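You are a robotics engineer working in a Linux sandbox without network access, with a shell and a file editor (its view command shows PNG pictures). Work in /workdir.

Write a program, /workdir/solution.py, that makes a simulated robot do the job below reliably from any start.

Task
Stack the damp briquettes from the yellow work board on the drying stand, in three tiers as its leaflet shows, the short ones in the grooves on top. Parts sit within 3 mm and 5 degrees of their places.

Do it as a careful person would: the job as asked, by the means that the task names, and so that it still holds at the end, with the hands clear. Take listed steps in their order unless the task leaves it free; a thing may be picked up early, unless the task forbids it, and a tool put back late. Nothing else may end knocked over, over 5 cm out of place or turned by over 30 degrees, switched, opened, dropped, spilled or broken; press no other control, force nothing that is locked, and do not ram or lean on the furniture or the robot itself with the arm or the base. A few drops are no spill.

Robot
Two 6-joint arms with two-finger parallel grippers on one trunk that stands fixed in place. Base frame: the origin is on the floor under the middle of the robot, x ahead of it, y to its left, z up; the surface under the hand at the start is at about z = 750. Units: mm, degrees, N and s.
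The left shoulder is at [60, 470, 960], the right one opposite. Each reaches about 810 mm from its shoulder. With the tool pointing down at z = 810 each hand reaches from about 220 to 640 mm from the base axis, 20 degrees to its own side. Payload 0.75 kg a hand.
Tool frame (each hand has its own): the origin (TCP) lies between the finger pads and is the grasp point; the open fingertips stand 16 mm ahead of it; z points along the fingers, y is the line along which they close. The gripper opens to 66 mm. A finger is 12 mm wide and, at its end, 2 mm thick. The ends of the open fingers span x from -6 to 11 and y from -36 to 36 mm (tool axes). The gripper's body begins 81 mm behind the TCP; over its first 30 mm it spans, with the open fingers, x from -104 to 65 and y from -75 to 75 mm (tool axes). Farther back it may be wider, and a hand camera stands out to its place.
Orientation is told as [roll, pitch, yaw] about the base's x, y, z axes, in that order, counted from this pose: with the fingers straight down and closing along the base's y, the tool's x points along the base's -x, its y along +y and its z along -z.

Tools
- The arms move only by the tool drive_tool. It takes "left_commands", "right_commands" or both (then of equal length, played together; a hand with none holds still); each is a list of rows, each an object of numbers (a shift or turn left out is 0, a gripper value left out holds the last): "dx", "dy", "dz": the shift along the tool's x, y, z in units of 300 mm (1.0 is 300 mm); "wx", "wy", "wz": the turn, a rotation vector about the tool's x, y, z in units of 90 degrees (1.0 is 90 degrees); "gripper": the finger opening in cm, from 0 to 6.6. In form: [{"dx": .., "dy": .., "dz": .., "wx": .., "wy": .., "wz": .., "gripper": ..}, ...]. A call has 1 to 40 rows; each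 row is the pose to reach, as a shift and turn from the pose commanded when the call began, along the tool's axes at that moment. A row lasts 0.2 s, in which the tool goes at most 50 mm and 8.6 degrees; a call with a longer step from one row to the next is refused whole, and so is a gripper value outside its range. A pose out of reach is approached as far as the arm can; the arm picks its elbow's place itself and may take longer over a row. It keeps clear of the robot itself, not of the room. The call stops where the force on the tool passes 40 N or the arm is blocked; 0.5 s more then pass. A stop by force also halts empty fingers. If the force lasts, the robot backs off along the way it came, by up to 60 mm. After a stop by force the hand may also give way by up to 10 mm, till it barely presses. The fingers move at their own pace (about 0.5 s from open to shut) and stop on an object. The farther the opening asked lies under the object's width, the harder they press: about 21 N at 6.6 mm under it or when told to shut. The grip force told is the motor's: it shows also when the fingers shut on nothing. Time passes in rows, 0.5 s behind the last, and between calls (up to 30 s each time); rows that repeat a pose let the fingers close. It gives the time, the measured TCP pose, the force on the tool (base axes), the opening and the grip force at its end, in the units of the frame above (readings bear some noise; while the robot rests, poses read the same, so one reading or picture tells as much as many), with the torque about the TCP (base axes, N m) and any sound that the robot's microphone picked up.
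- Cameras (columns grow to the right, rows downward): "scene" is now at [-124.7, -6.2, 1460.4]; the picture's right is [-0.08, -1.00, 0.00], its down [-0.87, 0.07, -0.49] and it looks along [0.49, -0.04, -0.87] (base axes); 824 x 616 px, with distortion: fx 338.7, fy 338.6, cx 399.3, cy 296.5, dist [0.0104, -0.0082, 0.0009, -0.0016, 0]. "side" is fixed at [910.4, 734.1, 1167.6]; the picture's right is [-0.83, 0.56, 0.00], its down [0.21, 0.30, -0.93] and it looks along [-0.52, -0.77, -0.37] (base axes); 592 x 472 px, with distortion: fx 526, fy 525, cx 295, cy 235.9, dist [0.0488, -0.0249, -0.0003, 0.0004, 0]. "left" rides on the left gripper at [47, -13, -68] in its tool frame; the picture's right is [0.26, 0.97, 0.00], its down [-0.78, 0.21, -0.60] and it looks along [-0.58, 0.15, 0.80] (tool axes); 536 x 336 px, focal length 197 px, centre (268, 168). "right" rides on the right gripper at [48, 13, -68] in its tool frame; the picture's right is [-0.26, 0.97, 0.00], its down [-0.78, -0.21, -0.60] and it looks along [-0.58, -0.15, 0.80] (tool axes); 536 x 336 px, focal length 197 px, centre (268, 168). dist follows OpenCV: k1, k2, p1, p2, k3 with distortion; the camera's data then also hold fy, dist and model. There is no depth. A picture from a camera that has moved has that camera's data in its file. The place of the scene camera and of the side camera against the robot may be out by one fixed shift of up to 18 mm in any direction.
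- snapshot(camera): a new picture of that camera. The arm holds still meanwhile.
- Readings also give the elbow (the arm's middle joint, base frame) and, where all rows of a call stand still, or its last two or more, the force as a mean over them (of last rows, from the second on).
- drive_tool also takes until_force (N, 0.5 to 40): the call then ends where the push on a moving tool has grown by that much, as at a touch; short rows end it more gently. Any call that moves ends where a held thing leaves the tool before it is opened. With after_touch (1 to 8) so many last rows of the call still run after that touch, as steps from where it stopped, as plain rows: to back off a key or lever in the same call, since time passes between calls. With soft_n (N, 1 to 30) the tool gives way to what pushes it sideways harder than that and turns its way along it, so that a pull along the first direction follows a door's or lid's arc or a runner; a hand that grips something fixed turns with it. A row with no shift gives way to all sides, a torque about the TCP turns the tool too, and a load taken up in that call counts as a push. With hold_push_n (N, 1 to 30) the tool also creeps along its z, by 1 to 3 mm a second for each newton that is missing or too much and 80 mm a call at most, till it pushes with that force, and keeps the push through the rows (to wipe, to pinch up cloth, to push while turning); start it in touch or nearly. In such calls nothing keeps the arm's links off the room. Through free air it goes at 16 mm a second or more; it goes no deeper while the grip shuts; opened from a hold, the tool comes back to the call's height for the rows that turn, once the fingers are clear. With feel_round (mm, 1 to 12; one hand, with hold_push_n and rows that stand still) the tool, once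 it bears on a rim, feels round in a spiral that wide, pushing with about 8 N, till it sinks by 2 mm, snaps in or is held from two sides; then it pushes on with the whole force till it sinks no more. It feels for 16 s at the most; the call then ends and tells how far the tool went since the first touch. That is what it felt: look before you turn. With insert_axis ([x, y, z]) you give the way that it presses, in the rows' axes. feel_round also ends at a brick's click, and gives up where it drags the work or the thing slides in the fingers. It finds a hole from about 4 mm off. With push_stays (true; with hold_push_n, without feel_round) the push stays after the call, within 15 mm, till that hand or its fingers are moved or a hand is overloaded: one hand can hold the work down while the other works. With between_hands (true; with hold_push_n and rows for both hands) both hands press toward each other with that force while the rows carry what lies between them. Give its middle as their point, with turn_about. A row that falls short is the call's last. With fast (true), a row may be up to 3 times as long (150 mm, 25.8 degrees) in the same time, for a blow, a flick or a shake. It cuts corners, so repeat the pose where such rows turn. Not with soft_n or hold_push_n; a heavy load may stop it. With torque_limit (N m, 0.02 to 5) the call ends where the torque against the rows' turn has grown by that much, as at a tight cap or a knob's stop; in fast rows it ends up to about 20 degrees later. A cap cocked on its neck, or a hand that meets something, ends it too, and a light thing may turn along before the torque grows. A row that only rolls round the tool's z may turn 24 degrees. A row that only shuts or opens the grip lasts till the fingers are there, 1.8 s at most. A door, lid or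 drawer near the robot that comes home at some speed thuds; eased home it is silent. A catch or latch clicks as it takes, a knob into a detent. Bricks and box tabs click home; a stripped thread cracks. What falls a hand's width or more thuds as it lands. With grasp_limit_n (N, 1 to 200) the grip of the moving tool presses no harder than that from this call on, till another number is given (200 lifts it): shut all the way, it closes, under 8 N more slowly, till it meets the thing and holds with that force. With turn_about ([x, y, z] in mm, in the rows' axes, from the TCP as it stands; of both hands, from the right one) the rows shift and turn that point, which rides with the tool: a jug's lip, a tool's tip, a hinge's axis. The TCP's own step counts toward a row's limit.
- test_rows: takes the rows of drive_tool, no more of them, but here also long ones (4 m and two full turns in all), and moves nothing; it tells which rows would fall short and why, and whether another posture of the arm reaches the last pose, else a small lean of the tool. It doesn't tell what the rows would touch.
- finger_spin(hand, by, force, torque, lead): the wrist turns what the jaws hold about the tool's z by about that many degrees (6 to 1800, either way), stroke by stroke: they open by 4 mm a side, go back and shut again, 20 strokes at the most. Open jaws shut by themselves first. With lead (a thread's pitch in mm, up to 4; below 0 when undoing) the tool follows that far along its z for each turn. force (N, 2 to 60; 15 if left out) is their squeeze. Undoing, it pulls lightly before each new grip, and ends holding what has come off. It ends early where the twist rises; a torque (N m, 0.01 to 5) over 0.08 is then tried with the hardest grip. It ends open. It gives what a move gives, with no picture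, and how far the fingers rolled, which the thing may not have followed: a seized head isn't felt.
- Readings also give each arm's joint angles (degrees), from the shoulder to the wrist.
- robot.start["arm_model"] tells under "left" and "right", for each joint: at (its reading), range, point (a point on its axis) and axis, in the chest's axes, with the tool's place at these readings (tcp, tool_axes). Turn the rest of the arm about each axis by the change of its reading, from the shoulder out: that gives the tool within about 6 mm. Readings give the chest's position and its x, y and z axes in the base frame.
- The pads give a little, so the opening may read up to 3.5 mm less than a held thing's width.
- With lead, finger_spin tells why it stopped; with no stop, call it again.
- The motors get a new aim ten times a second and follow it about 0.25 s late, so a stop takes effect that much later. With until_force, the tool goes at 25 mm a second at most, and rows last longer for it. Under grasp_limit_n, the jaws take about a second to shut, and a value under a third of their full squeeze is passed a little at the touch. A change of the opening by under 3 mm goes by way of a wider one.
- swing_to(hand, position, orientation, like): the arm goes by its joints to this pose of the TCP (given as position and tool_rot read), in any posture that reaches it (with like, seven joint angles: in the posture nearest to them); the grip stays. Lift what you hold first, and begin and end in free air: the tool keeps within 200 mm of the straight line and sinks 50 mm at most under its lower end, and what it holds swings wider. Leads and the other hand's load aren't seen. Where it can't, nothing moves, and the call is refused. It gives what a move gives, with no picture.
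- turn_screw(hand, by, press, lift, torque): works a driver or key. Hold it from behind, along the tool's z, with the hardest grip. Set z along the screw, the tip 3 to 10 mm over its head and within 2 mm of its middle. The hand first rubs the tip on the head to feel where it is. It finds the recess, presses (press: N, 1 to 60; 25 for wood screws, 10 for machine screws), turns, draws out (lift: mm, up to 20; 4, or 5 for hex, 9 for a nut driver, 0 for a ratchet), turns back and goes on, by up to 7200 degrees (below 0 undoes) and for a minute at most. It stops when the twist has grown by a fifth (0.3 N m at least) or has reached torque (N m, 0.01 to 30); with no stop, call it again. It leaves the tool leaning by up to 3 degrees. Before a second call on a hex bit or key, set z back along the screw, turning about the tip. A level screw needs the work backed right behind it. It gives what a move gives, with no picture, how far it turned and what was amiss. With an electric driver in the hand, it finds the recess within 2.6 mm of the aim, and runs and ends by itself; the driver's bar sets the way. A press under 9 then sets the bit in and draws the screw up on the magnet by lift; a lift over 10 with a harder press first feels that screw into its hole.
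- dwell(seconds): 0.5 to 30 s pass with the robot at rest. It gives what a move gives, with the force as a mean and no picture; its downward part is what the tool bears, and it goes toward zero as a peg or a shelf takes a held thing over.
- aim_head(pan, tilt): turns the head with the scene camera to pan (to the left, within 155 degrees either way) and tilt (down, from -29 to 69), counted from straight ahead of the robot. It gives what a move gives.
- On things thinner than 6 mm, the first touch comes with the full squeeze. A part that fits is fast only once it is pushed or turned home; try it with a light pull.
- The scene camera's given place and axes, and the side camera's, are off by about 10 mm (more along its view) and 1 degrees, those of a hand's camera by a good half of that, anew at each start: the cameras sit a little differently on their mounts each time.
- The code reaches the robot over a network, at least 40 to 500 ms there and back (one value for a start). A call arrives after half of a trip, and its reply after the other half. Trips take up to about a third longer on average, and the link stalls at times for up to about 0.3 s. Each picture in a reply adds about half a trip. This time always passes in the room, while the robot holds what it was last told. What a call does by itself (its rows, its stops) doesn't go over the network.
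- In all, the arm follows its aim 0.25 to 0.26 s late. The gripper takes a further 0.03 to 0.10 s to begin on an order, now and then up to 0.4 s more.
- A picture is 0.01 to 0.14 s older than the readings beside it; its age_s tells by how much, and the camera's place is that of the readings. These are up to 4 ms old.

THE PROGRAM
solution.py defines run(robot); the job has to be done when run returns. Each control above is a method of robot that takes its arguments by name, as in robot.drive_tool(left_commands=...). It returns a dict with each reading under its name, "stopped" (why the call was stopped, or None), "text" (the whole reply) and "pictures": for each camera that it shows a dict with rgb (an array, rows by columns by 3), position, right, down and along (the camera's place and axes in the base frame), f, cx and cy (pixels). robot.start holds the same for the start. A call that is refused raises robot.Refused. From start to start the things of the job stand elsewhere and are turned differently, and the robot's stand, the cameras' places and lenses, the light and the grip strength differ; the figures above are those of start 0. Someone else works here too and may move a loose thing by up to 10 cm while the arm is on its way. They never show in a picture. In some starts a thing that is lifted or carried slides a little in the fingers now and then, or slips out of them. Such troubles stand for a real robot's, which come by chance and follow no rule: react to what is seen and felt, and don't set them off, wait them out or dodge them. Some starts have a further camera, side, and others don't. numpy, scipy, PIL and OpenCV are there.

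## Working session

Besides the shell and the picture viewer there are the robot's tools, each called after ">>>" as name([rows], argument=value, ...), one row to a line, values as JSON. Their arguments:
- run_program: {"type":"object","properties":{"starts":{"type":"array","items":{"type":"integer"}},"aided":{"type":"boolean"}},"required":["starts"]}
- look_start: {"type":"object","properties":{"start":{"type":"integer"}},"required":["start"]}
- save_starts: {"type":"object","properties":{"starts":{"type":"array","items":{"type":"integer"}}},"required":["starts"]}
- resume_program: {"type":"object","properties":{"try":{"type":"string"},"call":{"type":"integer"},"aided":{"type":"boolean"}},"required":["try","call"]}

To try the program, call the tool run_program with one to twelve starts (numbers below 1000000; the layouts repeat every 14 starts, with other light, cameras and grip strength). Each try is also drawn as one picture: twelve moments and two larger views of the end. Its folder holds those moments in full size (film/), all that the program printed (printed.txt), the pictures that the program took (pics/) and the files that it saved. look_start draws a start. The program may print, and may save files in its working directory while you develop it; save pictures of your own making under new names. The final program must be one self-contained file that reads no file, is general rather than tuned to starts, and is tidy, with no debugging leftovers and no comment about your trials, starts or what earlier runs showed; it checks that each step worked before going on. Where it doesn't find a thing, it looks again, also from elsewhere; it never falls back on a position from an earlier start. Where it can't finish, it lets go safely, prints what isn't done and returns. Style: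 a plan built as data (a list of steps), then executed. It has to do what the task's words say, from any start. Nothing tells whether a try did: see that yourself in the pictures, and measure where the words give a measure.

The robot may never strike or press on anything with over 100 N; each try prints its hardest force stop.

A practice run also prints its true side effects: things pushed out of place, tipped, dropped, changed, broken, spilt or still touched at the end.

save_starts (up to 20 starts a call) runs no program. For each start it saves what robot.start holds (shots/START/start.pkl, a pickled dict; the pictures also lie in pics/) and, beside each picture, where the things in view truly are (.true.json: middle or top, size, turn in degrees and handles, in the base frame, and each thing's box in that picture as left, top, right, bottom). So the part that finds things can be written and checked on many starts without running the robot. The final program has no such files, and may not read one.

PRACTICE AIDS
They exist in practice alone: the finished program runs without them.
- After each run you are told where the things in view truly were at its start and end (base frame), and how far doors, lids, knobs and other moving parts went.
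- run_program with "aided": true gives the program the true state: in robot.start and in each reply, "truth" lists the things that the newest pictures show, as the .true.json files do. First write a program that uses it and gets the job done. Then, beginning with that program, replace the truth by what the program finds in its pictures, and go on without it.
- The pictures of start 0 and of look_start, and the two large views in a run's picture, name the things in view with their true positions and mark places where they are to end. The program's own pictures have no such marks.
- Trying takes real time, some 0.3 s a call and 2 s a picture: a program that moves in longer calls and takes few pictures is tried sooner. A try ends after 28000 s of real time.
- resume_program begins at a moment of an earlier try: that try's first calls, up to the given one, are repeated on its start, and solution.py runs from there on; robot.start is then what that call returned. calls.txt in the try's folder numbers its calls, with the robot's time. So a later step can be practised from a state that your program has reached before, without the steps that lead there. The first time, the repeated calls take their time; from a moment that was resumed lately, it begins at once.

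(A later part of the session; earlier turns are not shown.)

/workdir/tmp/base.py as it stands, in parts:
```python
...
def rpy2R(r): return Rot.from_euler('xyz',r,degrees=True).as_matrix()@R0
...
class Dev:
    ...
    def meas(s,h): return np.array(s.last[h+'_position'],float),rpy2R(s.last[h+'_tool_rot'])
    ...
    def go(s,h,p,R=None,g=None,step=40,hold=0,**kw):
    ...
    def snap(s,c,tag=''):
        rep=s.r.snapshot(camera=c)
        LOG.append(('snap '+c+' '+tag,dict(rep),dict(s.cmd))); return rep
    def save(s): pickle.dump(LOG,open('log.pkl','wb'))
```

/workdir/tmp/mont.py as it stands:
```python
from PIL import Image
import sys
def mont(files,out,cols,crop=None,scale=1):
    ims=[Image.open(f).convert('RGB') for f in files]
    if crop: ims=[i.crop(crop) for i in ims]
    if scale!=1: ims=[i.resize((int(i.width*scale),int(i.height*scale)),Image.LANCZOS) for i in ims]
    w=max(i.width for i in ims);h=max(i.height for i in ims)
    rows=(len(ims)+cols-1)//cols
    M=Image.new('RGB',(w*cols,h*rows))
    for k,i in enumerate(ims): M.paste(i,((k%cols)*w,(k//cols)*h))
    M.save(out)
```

```bash
cd /workdir/runs/003_start0; ls . pics; cat calls.txt | head; head -c 1500 printed.txt; cd ../../tmp; python3 -c "
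from mont import *
import glob
f=sorted(glob.glob('../runs/003_start0/pics/*_right.png'))
print(f)
mont(f[-3:],'m1.png',2,scale=1.8)
f=sorted(glob.glob('../runs/003_start0/pics/*_left.png'))
mont(f[-9:],'m2.png',3,scale=1.2)
"
```

```text
.:
calls.txt
film
film.png
log.pkl
pics
printed.txt
solution.py

pics:
000_left.json
000_left.png
000_right.json
000_right.png
000_scene.json
000_scene.png
000_side.json
000_side.png
005_scene.json
005_scene.png
007_right.json
007_right.png
009_right.json
009_right.png
012_right.json
012_right.png
016_left.json
016_left.png
018_left.json
018_left.png
020_left.json
020_left.png
023_left.json
023_left.png
025_left.json
025_left.png
028_left.json
028_left.png
030_left.json
030_left.png
032_left.json
032_left.png
035_left.json
035_left.png
036_side.json
036_side.png
037_scene.json
037_scene.png
1 2.2 s drive_tool
2 4.7 s drive_tool
3 6.2 s aim_head
4 6.7 s snapshot
5 8.8 s drive_tool
6 9.2 s snapshot
7 11.2 s drive_tool
8 11.6 s snapshot
9 13.0 s drive_tool
10 13.4 s snapshot
left cmd [ 330.  400. 1050.] [0. 0. 0.] err [ 1.9 -0.2 -0.7] [-0.4  0.3  0. ] F [4.8, -1.3, 1.1] w 66.1 0.0 t 2.2 None []
clock: 2.2
left_position: [331.9, 399.8, 1049.3]
left_tool_rot: [-0.4, 0.3, 0.0]
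left_wrist_force: [4.8, -1.3, 1.1]
left_wrist_torque: [0.02, -0.1, 0.02]
left_gripper_width: 66.1
left_finger_force: 0.0
left_joint angles: [14.1, -14.6, 0.0, 107.7, 0.5, 87.1, 14.0]
left_elbow: [43.0, 474.0, 1264.9]
right_position: [333.5, -114.6, 1043.7]
right_tool_rot: [-0.8, 0.6, 0.3]
right_wrist_force: [0.6, -0.1, 0.9]
right_wrist_torque: [-0.01, -0.03, -0.02]
right_gripper_width: 66.1
right_finger_force: 0.1
right_joint angles: [52.4, 18.7, 0.0, 67.8, 0.0, 94.6, 52.1]
right_elbow: [153.1, -348.8, 1225.1]
left joints allow a turn about the tool's z of: [180.0, -160.0]
chest position: [0.1, -0.1, 960.0]
chest axes: [[1.0, 0.0, 0.0], [0.0, 1.0, 0.0], [0.0, 0.0, 1.0]]
head pan, tilt: [-4.3, 60.4]
dict_keys(['stopped', 'text', 'clock', 'left_position', 'left_tool_rot', 'left_wrist_force', 'left_wrist_torque', 'left_gripper_width', 'left_finger_force', 'left_joint angles', 'left_elbow', 'right_position', 'right_tool_rot', 'right_wrist_force', 'right_wrist_torque', 'right_gripper_width', 'right_finger_force', 'right_joint angles', 'right_elbow', "left joints allow a turn about the tool's z of", 'chest position', 'chest axes', 'head pan, tilt', 'truth', 'pictures'])
right cmd [ 250. -400. 1100.] [0. 0. 0.] err [1.7 0.8 1. ] [ 0.6 -0.4 -0.1] F [2.5, 0.6, 2.4] w 66.1 0.0 t 4.7 Non['../runs/003_start0/pics/000_right.png', '../runs/003_start0/pics/007_right.png', '../runs/003_start0/pics/009_right.png', '../runs/003_start0/pics/012_right.png']
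```

View /workdir/tmp/m1.png

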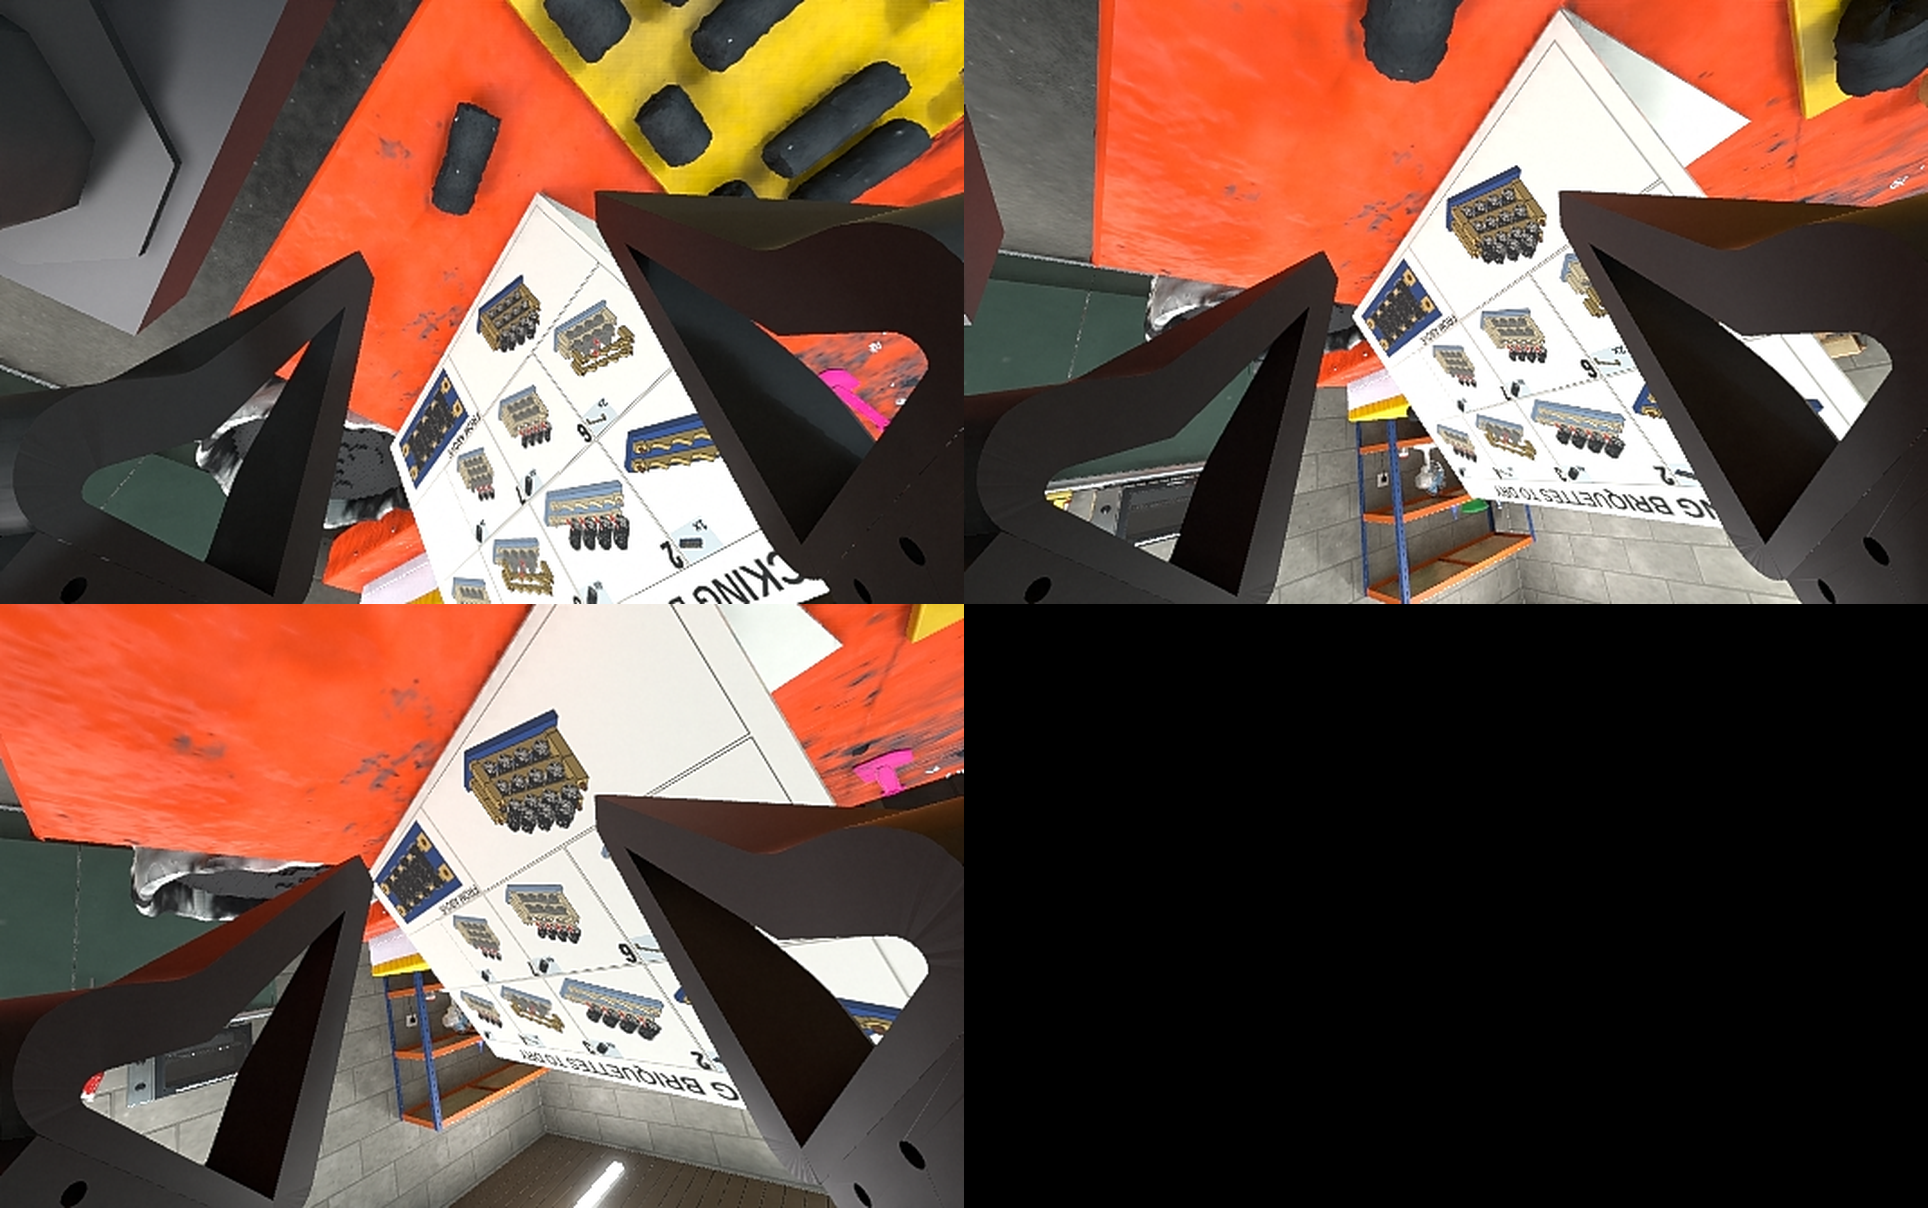

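View /workdir/tmp/m2.png

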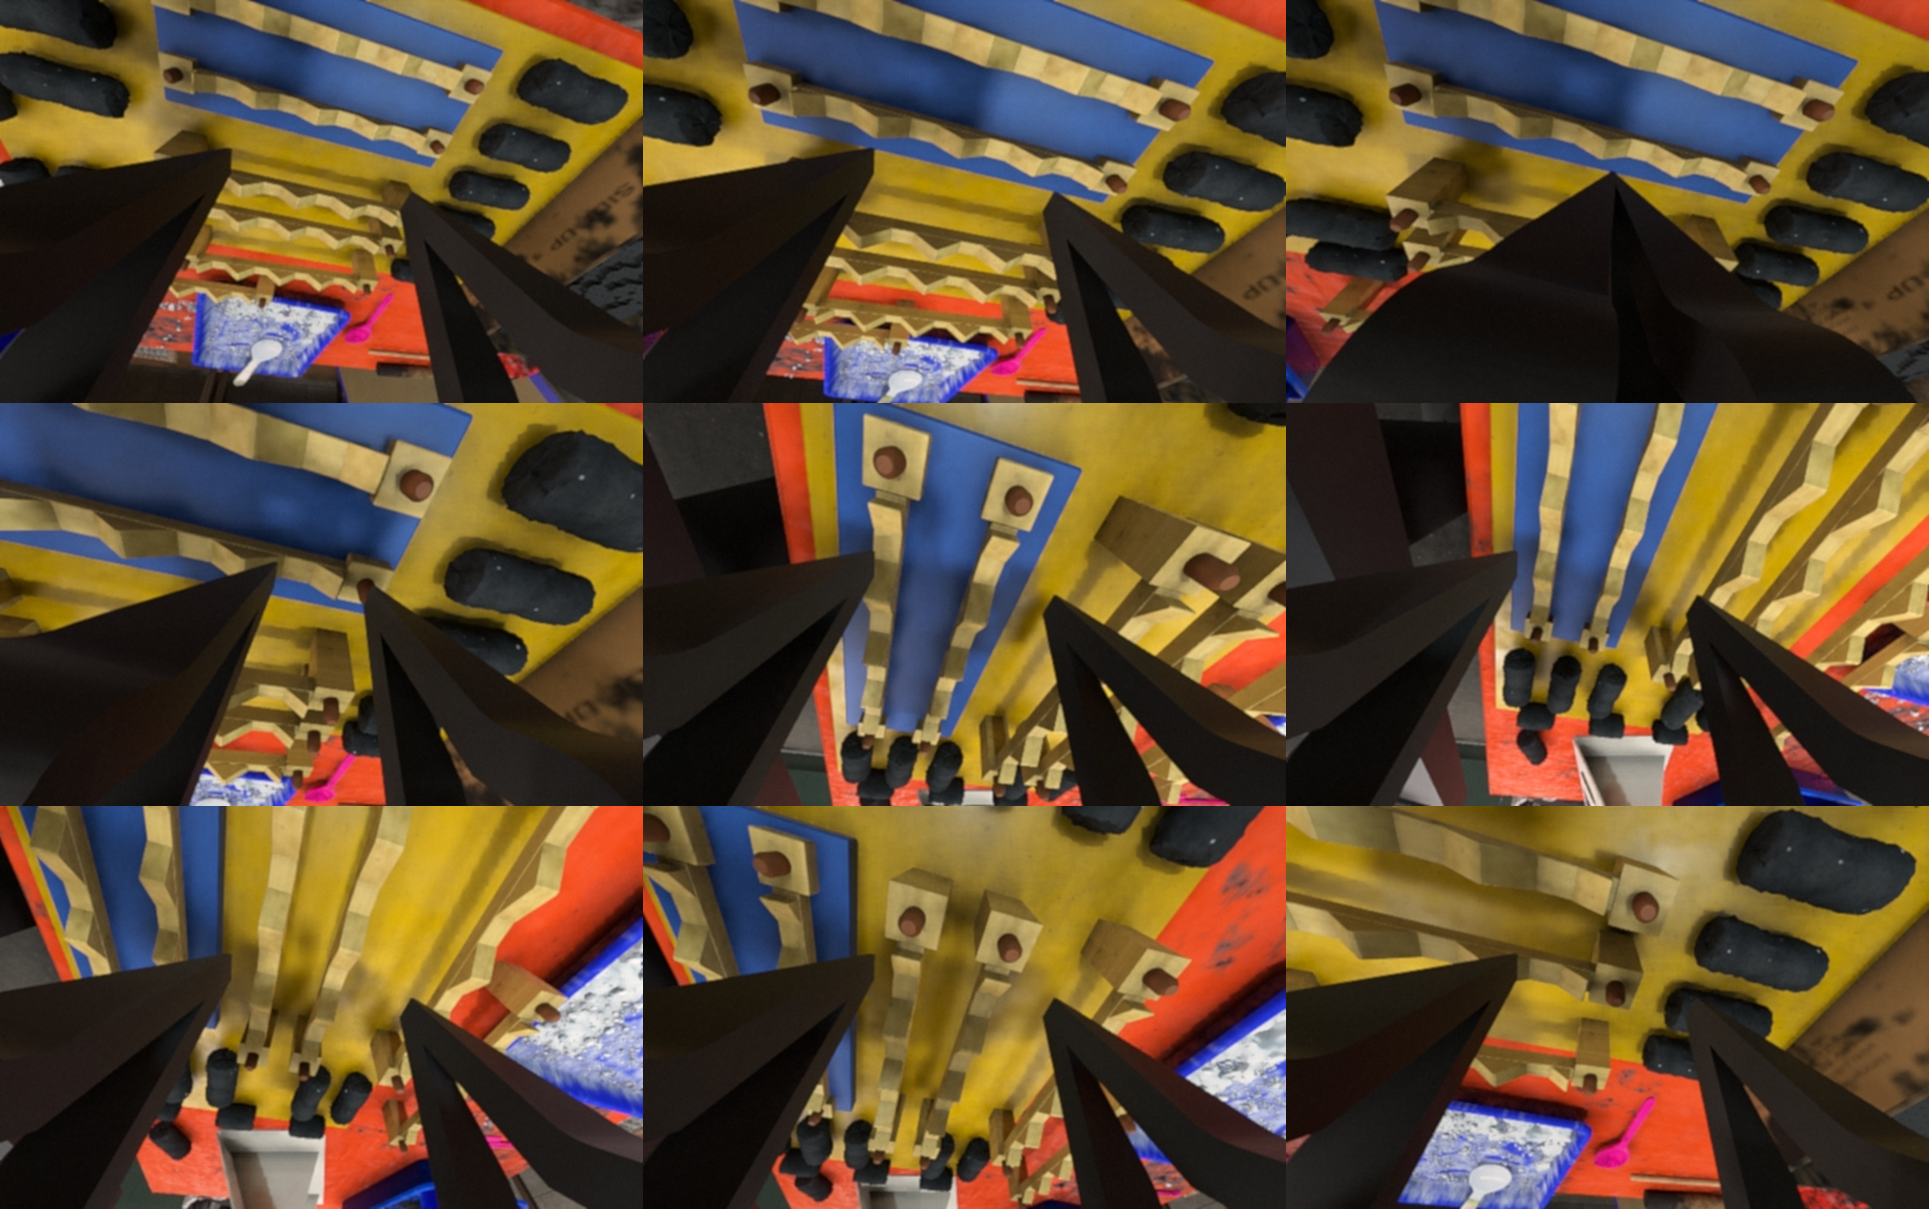

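```bash
cd /workdir; cat >> tmp/base.py <<'E'
    def fine(s,h,p,R,n=2,**kw):
        p=np.array(p,float); R=np.array(R,float)
        if R.shape==(3,): R=rpy2R(R)
        s.go(h,p,R,**kw)
        for i in range(n):
            m,Rm=s.meas(h)
            s.go(h,s.cmd[h][0]+(p-m),R@Rm.T@s.cmd[h][1])
E
cat tmp/base.py > solution.py; cat >> solution.py <<'E'
def run(robot):
    d=Dev(robot)
    try:
        d.go('left',[423,109,900],[0,0,-90],g=40)
        d.fine('left',[423,109,850],[0,0,-90],n=1); d.snap('left')
        d.fine('left',[423,109,812],[0,0,-90],n=1); d.snap('left')
        r=d.go('left',d.cmd['left'][0],g=0,hold=3); print(r['text']); d.snap('left')
        d.go('left',[423,109,900]); d.snap('left')
        r=d.go('left',[423,109,1000],hold=3); print(r['text']); d.snap('left')
        d.go('left',[400,120,1050],[0,0,0]); d.snap('left'); d.snap('side')
        # right camera looks along +y at the rail
        d.go('right',[400,-130,1000],[0,0,90]); 
        d.go('right',[400,-80,1010],[0,-45,90]); d.snap('right')
        d.go('right',[400,-20,1010],[0,-60,90]); d.snap('right')
        d.go('right',[300,10,1010],[0,-60,90]); d.snap('right')
        d.go('left',[400,140,1050],[-50,0,0]); d.snap('right'); d.snap('left')
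        d.go('right',[300,20,990],[0,-80,90]); d.snap('right')
        d.go('right',[300,-200,1050],[0,0,90]); 
        d.go('left',[423,109,950],[0,0,-90])
        d.go('left',[423,109,830],[0,0,-90])
        r=d.go('left',[423,109,790],until_force=6); print(r['text'])
        r=d.go('left',d.cmd['left'][0],hold=1); print(r['text'])
        d.go('left',d.cmd['left'][0],g=40,hold=2)
        d.go('left',d.cmd['left'][0]+[0,0,120])
        d.go('left',[330,329,880],[0,0,-90],g=56); d.snap('left')
        d.fine('left',[330,329,830],[0,0,-90],n=1); d.snap('left')
        d.fine('left',[330,329,784],[0,0,-90],n=1); d.snap('left')
        r=d.go('left',d.cmd['left'][0],g=0,hold=3); print(r['text']); d.snap('left')
        d.go('left',[330,329,900]); d.snap('left')
        d.go('left',[315,134,900],[0,0,0]); d.snap('left')
        d.go('left',[315,134,840],[0,0,0]); d.snap('left')
        d.go('right',[315,-60,860],[0,-30,90]); d.snap('right')
        d.snap('scene')
    finally:
        d.save()
E
```

```text
(no output)
```

>>> run_program(starts=[0], aided=true)

```text
start 0: the program ran to its end; ended at 73 s after 54 calls; force stops 0; side effects: dry long is still touched; picture: runs/004_start0/film.png
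truly, at the start (base frame, mm): long damp briquette middle [274.0, 329.0, 776.0], turned -92.0 degrees; long damp briquette middle [330.0, 329.0, 776.0], turned 90.0 degrees; long damp briquette middle [386.0, 329.0, 776.0], turned -88.0 degrees; long damp briquette middle [442.0, 329.0, 776.0], turned -91.0 degrees; notched rail middle [423.0, 109.0, 794.0], turned -90.0 degrees; notched rail middle [470.0, 109.0, 794.0], turned -90.0 degrees; long damp briquette middle [498.0, 329.0, 776.0], turned 91.0 degrees; long damp briquette middle [554.0, 329.0, 776.0], turned -92.0 degrees; long damp briquette middle [274.0, -111.0, 776.0], turned -90.0 degrees; long damp briquette middle [330.0, -111.0, 776.0], turned 92.0 degrees; notched rail middle [557.0, 113.0, 794.0], turned -88.0 degrees; notched rail middle [641.0, -24.0, 785.0], turned -91.0 degrees; long damp briquette middle [386.0, -111.0, 776.0], turned -91.0 degrees; long damp briquette middle [305.0, -321.0, 767.0], turned -68.0 degrees; long damp briquette middle [498.0, -111.0, 776.0], turned 88.0 degrees; long damp briquette middle [554.0, -111.0, 776.0], turned -90.0 degrees
truly, at the end (base frame, mm): long damp briquette middle [274.0, 329.0, 776.0], turned -92.0 degrees; long damp briquette middle [315.0, 130.0, 858.0], turned -180.0 degrees; long damp briquette middle [386.0, 329.0, 776.0], turned -88.0 degrees; long damp briquette middle [442.0, 329.0, 776.0], turned -91.0 degrees; notched rail middle [425.0, 106.0, 794.0], turned -90.0 degrees; notched rail middle [470.0, 109.0, 794.0], turned -90.0 degrees; long damp briquette middle [498.0, 329.0, 776.0], turned 91.0 degrees; long damp briquette middle [554.0, 329.0, 776.0], turned -92.0 degrees; long damp briquette middle [274.0, -111.0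, 776.0], turned -90.0 degrees; long damp briquette middle [330.0, -111.0, 776.0], turned 92.0 degrees; notched rail middle [557.0, 113.0, 794.0], turned -88.0 degrees; notched rail middle [641.0, -24.0, 785.0], turned -91.0 degrees; long damp briquette middle [386.0, -111.0, 776.0], turned -91.0 degrees; long damp briquette middle [305.0, -321.0, 767.0], turned -68.0 degrees; long damp briquette middle [498.0, -111.0, 776.0], turned 88.0 degrees; long damp briquette middle [554.0, -111.0, 776.0], turned -90.0 degrees
 -0.1, 960.0]
chest axes: [[1.0, 0.0, 0.0], [0.0, 1.0, 0.0], [0.0, 0.0, 1.0]]
head pan, tilt: [-4.3, 60.4]
left cmd [423. 109. 790.] [  0.   0. -90.] err [ 2.  -3.2 20.9] [-0.7 -0.5  0. ] F [0.5, -0.6, 0.3] w 40.3 0.0 t 49.5 None []
left cmd [423. 109. 910.] [  0.   0. -90.] err [-1.5  0.1  8.2] [0.2 0.4 0. ] F [0.2, -1.7, -2.4] w 40.3 0.0 t 51.0 None []
left cmd [330. 329. 880.] [  0.   0. -90.] err [ 2.1 -4.4 15.1] [-0.6 -0.2  0. ] F [3.5, -1.8, -0.3] w 56.3 0.1 t 53.3 None []
left cmd [330. 329. 830.] [  0.   0. -90.] err [ 4.1 -5.4 21.4] [-1.1 -1.1  0. ] F [0.7, -0.7, 1.9] w 56.3 0.0 t 55.1 None []
left cmd [325.9 334.4 808.6] [ -1.1   1.1 -90. ] err [ 3.8 -6.  20.2] [-1.5 -0.9 -0.1] F [0.7, 0.1, 1.9] w 56.3 0.0 t 56.2 None []
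left cmd [330. 329. 784.] [  0.   0. -90.] err [ 3.9 -5.3 22.5] [-1.2 -0.9  0. ] F [0.5, 0.6, 1.6] w 56.3 0.1 t 57.8 None []
left cmd [326.1 334.3 761.5] [ -0.9   1.2 -90. ] err [ 5.5 -8.7 23.3] [-1.8 -1.1 -0.1] F [0.1, -0.2, 1.9] w 56.3 0.0 t 59.0 None []
left cmd [326.1 334.3 761.5] [ -0.9   1.2 -90. ] err [ 4.8 -8.3 21.8] [-1.6 -0.9 -0.2] F [0.6, 0.2, 3.1] w 34.0 21.4 t 61.3 None []
clock: 61.3
left_position: [330.9, 326.0, 783.3]
left_tool_rot: [0.0, -0.4, -90.2]
left_wrist_force: [0.6, 0.2, 3.1]
left_mean force: [0.33, -0.45, 2.76]
left_wrist_torque: [-0.11, 0.09, 0.04]
left_gripper_width: 34.0
left_finger_force: 21.4
left_joint angles: [27.8, 15.9, 0.0, 130.3, 0.5, 33.6, -62.9]
left_elbow: [182.9, 405.0, 1232.0]
right_position: [300.4, -200.7, 1053.0]
right_tool_rot: [-0.1, -0.5, 90.1]
right_wrist_force: [-1.0, -0.3, 0.1]
right_mean force: [-0.45, -0.54, -0.55]
right_wrist_torque: [0.05, -0.02, -0.03]
right_gripper_width: 66.1
right_finger_force: 0.2
right_joint angles: [48.1, 0.0, 0.0, 91.3, 0.2, 88.2, -42.0]
right_elbow: [100.1, -425.9, 1260.1]
left joints allow a turn about the tool's z of: [110.0, -230.0]
chest position: [0.1, -0.1, 960.0]
chest axes: [[1.0, 0.0, 0.0], [0.0, 1.0, 0.0], [0.0, 0.0, 1.0]]
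head pan, tilt: [-4.3, 60.4]
left cmd [330. 329. 900.] [ -0.9   1.2 -90. ] err [-3.6 -0.6 12.3] [-1.   0.2 -0.1] F [0.1, -0.4, -3.9] w 34.0 21.0 t 63.5 None []
left cmd [315. 134. 900.] [0. 0. 0.] err [-0.6 -1.3 21.3] [-0.6 -0.5 -0. ] F [-3.2, 4.0, -1.5] w 34.0 21.1 t 67.3 None []
left cmd [315. 134. 840.] [0. 0. 0.] err [ 2.  -4.7 26.4] [-1.2 -0.9 -0. ] F [0.8, -0.2, 0.3] w 34.0 20.6 t 69.1 None []
right cmd [315. -60. 860.] [ -0. -30.  90.] err [4.4 1.1 8.1] [ 0.7 -0.5  0.1] F [-0.1, 0.9, 1.1] w 66.1 0.0 t 71.7 None []
```

```bash
cd /workdir/runs/004_start0; grep -E "^(left|right) cmd|stopped|sound|touch" printed.txt | cut -c1-170 | head -26; ls pics/*.png | tr '\n' ' '; cd ../../tmp; python3 -c "
from mont import *
import glob
f=sorted(glob.glob('../runs/004_start0/pics/*_right.png'))
mont(f[1:],'m1.png',3,scale=1.15)
f=sorted(glob.glob('../runs/004_start0/pics/*_left.png'))
mont([f[i] for i in (1,2,3,4,6,8,9,10,11,12,13,14)],'m2.png',3,scale=1.0)
"
```

```text
left cmd [423. 109. 900.] [  0.   0. -90.] err [-3.   0.9  0.7] [0.4 0.3 0.1] F [-4.0, 4.2, 0.0] w 40.0 0.0 t 3.1 None []
left cmd [423. 109. 850.] [  0.   0. -90.] err [ 0.6 -2.5  4.7] [-0.3 -0.3  0. ] F [0.4, -0.3, 1.5] w 40.0 0.0 t 4.5 None []
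left cmd [422.4 111.5 845.3] [ -0.3   0.3 -90. ] err [ 0.5 -3.1  4.6] [-0.5 -0.2  0.1] F [1.4, -0.7, 2.3] w 40.0 0.1 t 5.5 None []
left cmd [423. 109. 812.] [  0.   0. -90.] err [ 2.4 -1.7  5.5] [-0.4 -0.3  0.1] F [0.5, -0.9, 2.0] w 40.0 0.1 t 7.1 None []
left cmd [420.6 110.7 806.5] [ -0.3   0.4 -90.1] err [ 2.1 -1.7  5.3] [-0.4 -0.2  0.2] F [0.4, -0.5, 1.8] w 40.0 0.1 t 8.1 None []
left cmd [420.6 110.7 806.5] [ -0.3   0.4 -90.1] err [ 1.5 -1.5  4.9] [-0.3 -0.1  0.2] F [1.2, -1.0, 5.7] w 13.3 20.9 t 10.5 None []
left cmd [423. 109. 900.] [ -0.3   0.4 -90.1] err [ -2.4   1.7 -13.7] [1.  1.2 0.2] F [0.9, -1.5, -4.0] w 13.3 20.4 t 12.6 None []
left cmd [ 423.  109. 1000.] [ -0.3   0.4 -90.1] err [ -0.5  -0.2 -11.8] [0.9 1.1 0.2] F [-0.3, -0.2, -4.2] w 13.3 21.0 t 15.2 None []
left cmd [ 400.  120. 1050.] [0. 0. 0.] err [  2.4   0.1 -13.8] [ 1.1  1.3 -0.1] F [1.0, -2.5, -3.5] w 13.3 21.5 t 19.1 None []
right cmd [ 400. -130. 1000.] [ 0.  0. 90.] err [0.  1.2 1. ] [ 0.2 -0.2 -0. ] F [0.0, 0.2, 1.0] w 66.1 0.1 t 23.8 None []
right cmd [ 400.  -80. 1010.] [  0. -45.  90.] err [ 0.5  1.6 -7.4] [-0.8  0.7  0.3] F [5.8, 3.4, 0.6] w 66.1 0.0 t 25.9 None []
right cmd [ 400.  -20. 1010.] [  0. -60.  90.] err [-1.9 -2.4  1.4] [-0.4 -0.2  0.4] F [-2.4, -2.5, 1.5] w 66.1 0.0 t 27.7 None []
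right cmd [ 300.   10. 1010.] [  0. -60.  90.] err [ 1.5  2.4 -6.2] [-0.8  0.1  0.7] F [4.0, 5.6, -1.4] w 66.1 0.1 t 29.9 None []
left cmd [ 400.  140. 1050.] [-50.   0.   0.] err [ 1.7  0.6 -6.8] [ 0.7  1.  -0.2] F [5.6, -2.8, -0.5] w 13.3 21.0 t 32.8 None []
right cmd [300.  20. 990.] [ -0. -80.  90.] err [0.9 1.1 6.1] [-0.2 -1.  -0.1] F [0.8, 0.4, 2.4] w 66.1 0.1 t 35.5 None []
right cmd [ 300. -200. 1050.] [ 0.  0. 90.] err [ 0.  -0.8  1.7] [ 0.6 -0.   0. ] F [-3.2, -4.0, -3.3] w 66.1 0.0 t 39.1 None []
left cmd [423. 109. 950.] [  0.   0. -90.] err [-1.4 -0.1  1.5] [-0.2  0.3 -0. ] F [-3.2, 3.0, -0.6] w 13.3 21.1 t 42.5 None []
left cmd [423. 109. 830.] [  0.   0. -90.] err [ 0.9 -1.8  5.5] [-0.4 -0.1  0.1] F [0.5, -0.1, 1.1] w 13.3 21.1 t 44.1 None []
left cmd [423. 109. 790.] [  0.   0. -90.] err [ 2.  -3.2 20.9] [-0.7 -0.5  0. ] F [-2.3, 0.5, 0.6] w 13.3 21.3 t 46.5 stopped in row 1 (left hand): the force on the tool
stopped in row 1 (left hand): the force on the tool changed by as much as was asked; the commanded pose now lies on the row's line, as far along as the tool got
left cmd [423. 109. 790.] [  0.   0. -90.] err [ 2.  -3.2 20.9] [-0.7 -0.5  0. ] F [-1.6, 0.4, -0.6] w 13.3 20.9 t 47.8 None []
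left cmd [423. 109. 790.] [  0.   0. -90.] err [ 2.  -3.2 20.9] [-0.7 -0.5  0. ] F [0.5, -0.6, 0.3] w 40.3 0.0 t 49.5 None []
left cmd [423. 109. 910.] [  0.   0. -90.] err [-1.5  0.1  8.2] [0.2 0.4 0. ] F [0.2, -1.7, -2.4] w 40.3 0.0 t 51.0 None []
left cmd [330. 329. 880.] [  0.   0. -90.] err [ 2.1 -4.4 15.1] [-0.6 -0.2  0. ] F [3.5, -1.8, -0.3] w 56.3 0.1 t 53.3 None []
left cmd [330. 329. 830.] [  0.   0. -90.] err [ 4.1 -5.4 21.4] [-1.1 -1.1  0. ] F [0.7, -0.7, 1.9] w 56.3 0.0 t 55.1 None []
left cmd [325.9 334.4 808.6] [ -1.1   1.1 -90. ] err [ 3.8 -6.  20.2] [-1.5 -0.9 -0.1] F [0.7, 0.1, 1.9] w 56.3 0.0 t 56.2 None []
pics/000_left.png pics/000_right.png pics/000_scene.png pics/000_side.png pics/005_left.png pics/008_left.png pics/010_left.png pics/013_left.png pics/015_left.png pics/018_left.png pics/019_side.png pics/023_right.png pics/025_right.png pics/027_right.png pics/030_right.png pics/031_left.png pics/033_right.png pics/045_left.png pics/049_left.png pics/052_left.png pics/055_left.png pics/057_left.png pics/060_left.png pics/062_left.png pics/064_right.png pics/065_scene.png 
```

View /workdir/tmp/m1.png

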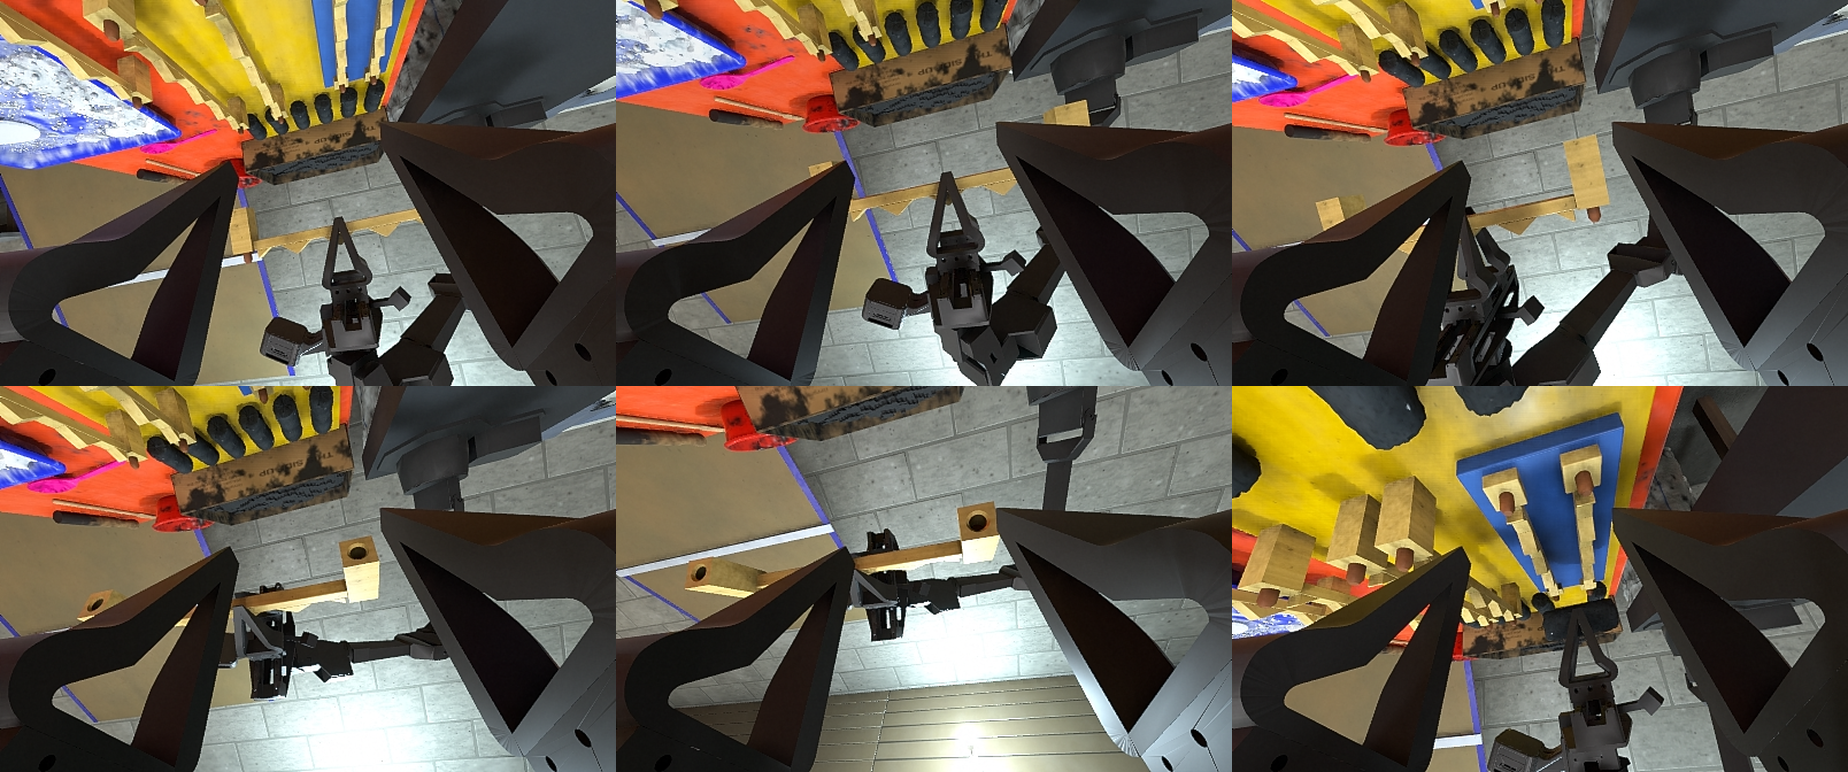

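View /workdir/tmp/m2.png

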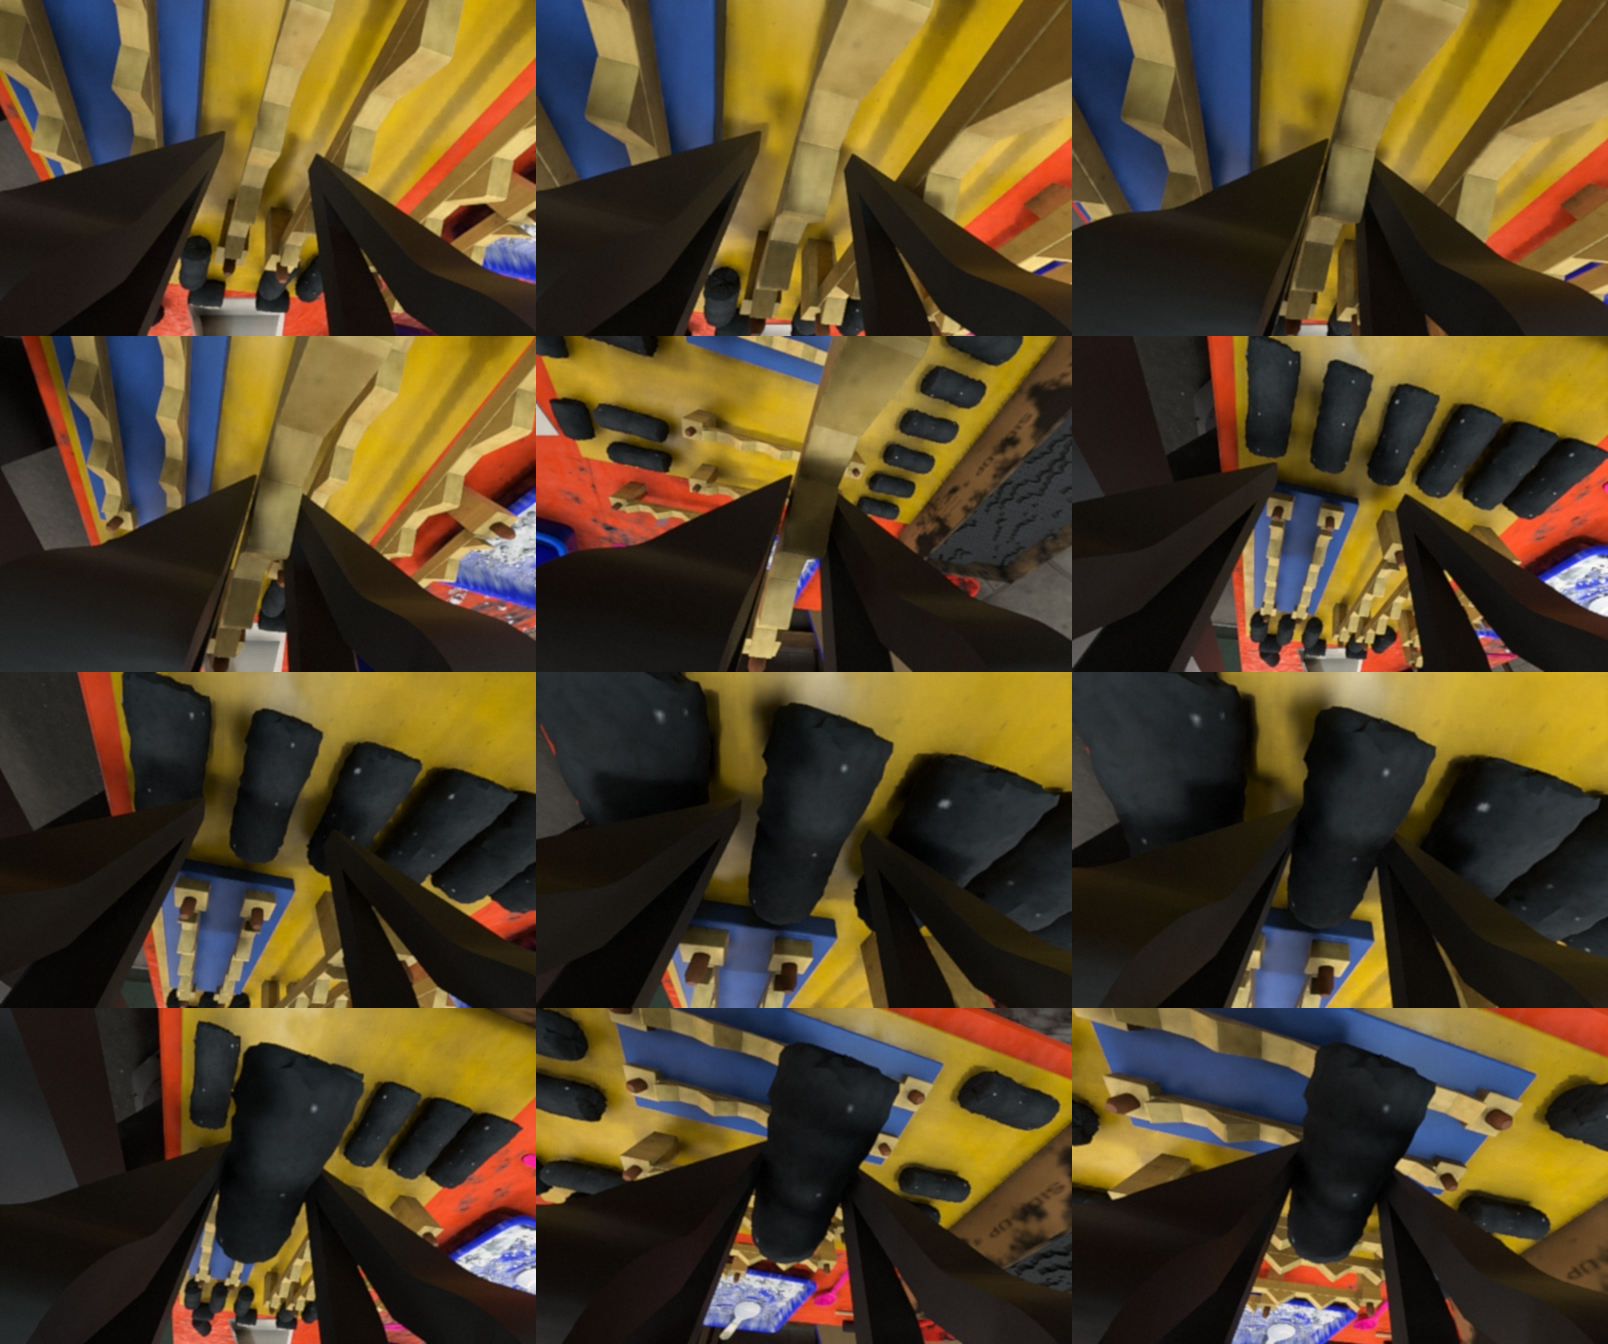

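```bash
cd /workdir/tmp; python3 -c "
from PIL import Image
import cv2, numpy as np
i=Image.open('../runs/004_start0/film.png'); print(i.size)
w,h=i.size
a=np.array(i.convert('RGB'))[int(h*0.58):]
im=cv2.imread('../runs/003_start0/pics/012_right.png')
c=cv2.resize(im[40:190,190:350],None,fx=5,fy=5,interpolation=cv2.INTER_CUBIC)[::-1,::-1]
cv2.imwrite('m2.png',c)
Image.fromarray(a).save('m1.png')
"; ls ../runs/004_start0/film
```

```text
(1280, 1000)
00_0s.png
01_6s.png
02_11s.png
03_26s.png
04_33s.png
05_39s.png
06_44s.png
07_49s.png
08_55s.png
09_67s.png
10_73s.png
11_73s.png
```

View /workdir/tmp/m1.png

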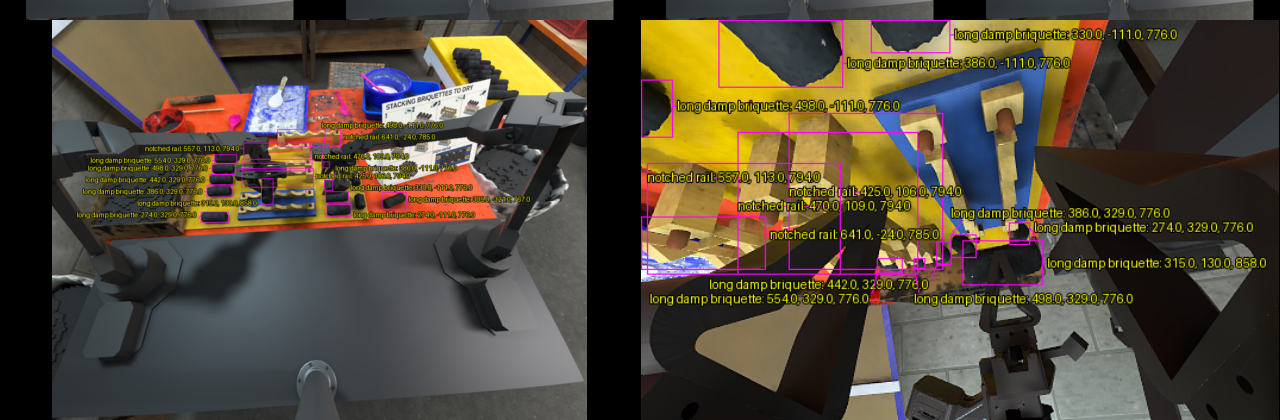

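View /workdir/tmp/m2.png

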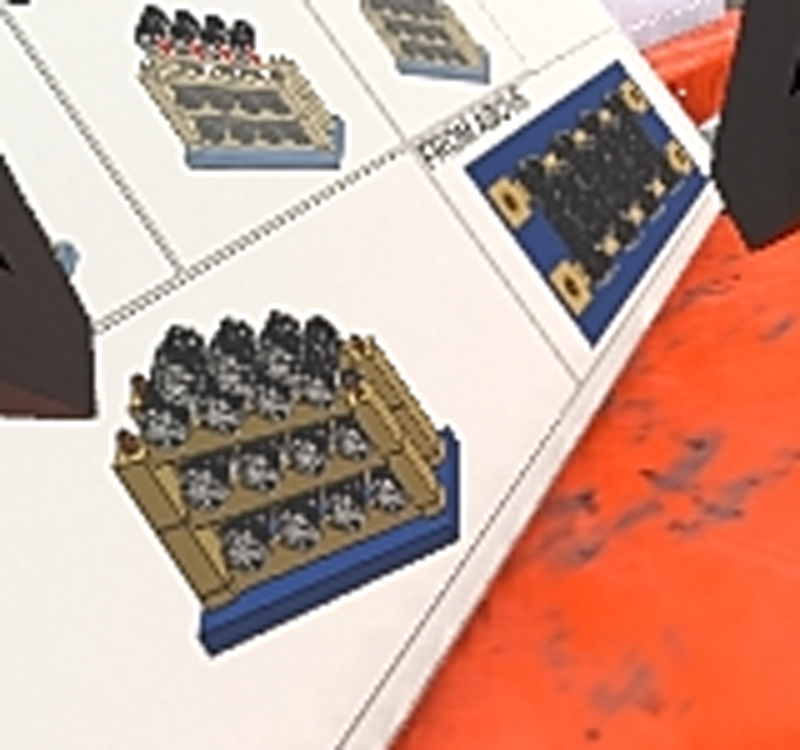

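```bash
cd /workdir
cat tmp/base.py > solution.py; cat >> solution.py <<'E'
def run(robot):
    d=Dev(robot)
    try:
        T=robot.start['truth']
        rails=[t['centre'] for t in T if 'rail' in t['name']]
        r0=min(rails); sx,sy=r0[0]-108,r0[1]
        print('stand',sx,sy)
        d.go('left',[260,620,1080],[0,0,0])
        d.go('right',d.cmd['right'][0]*[1,1,0]+[0,0,1100],[0,0,0])
        d.go('right',[240,-620,1100],[0,0,0])
        robot.aim_head(pan=5,tilt=54); d.snap('scene','survey')
        def look(h,p,r,g=None):
            d.go(h,p,r,g=g,hold=1); d.snap(h)
        look('left',[sx-20,sy,960],[0,0,0],66)
        look('left',[sx-20,sy+40,880],[0,0,0],33)
        look('left',[sx-40,sy,880],[0,15,0],0)
        look('left',[sx,sy+120,880],[0,0,-90],66)
        look('left',[sx+130,sy+120,900],[0,0,-90],50)
        look('left',[sx+60,sy+220,860],[0,0,-90],66)
        d.go('left',[260,620,1080],[0,0,0])
        d.go('right',[250,-250,1100],[0,0,0])
        look('right',[sx-20,sy-100,960],[0,0,0],66)
        look('right',[sx-20,sy-100,880],[15,0,0],33)
        look('right',[sx-40,sy-60,880],[20,15,0],0)
        look('right',[sx,sy-140,880],[0,0,90],66)
        look('right',[sx+100,sy-160,900],[0,0,90],50)
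        look('right',[sx+60,sy-220,860],[0,0,90],66)
    finally:
        d.save()
E
```

```text
(no output)
```

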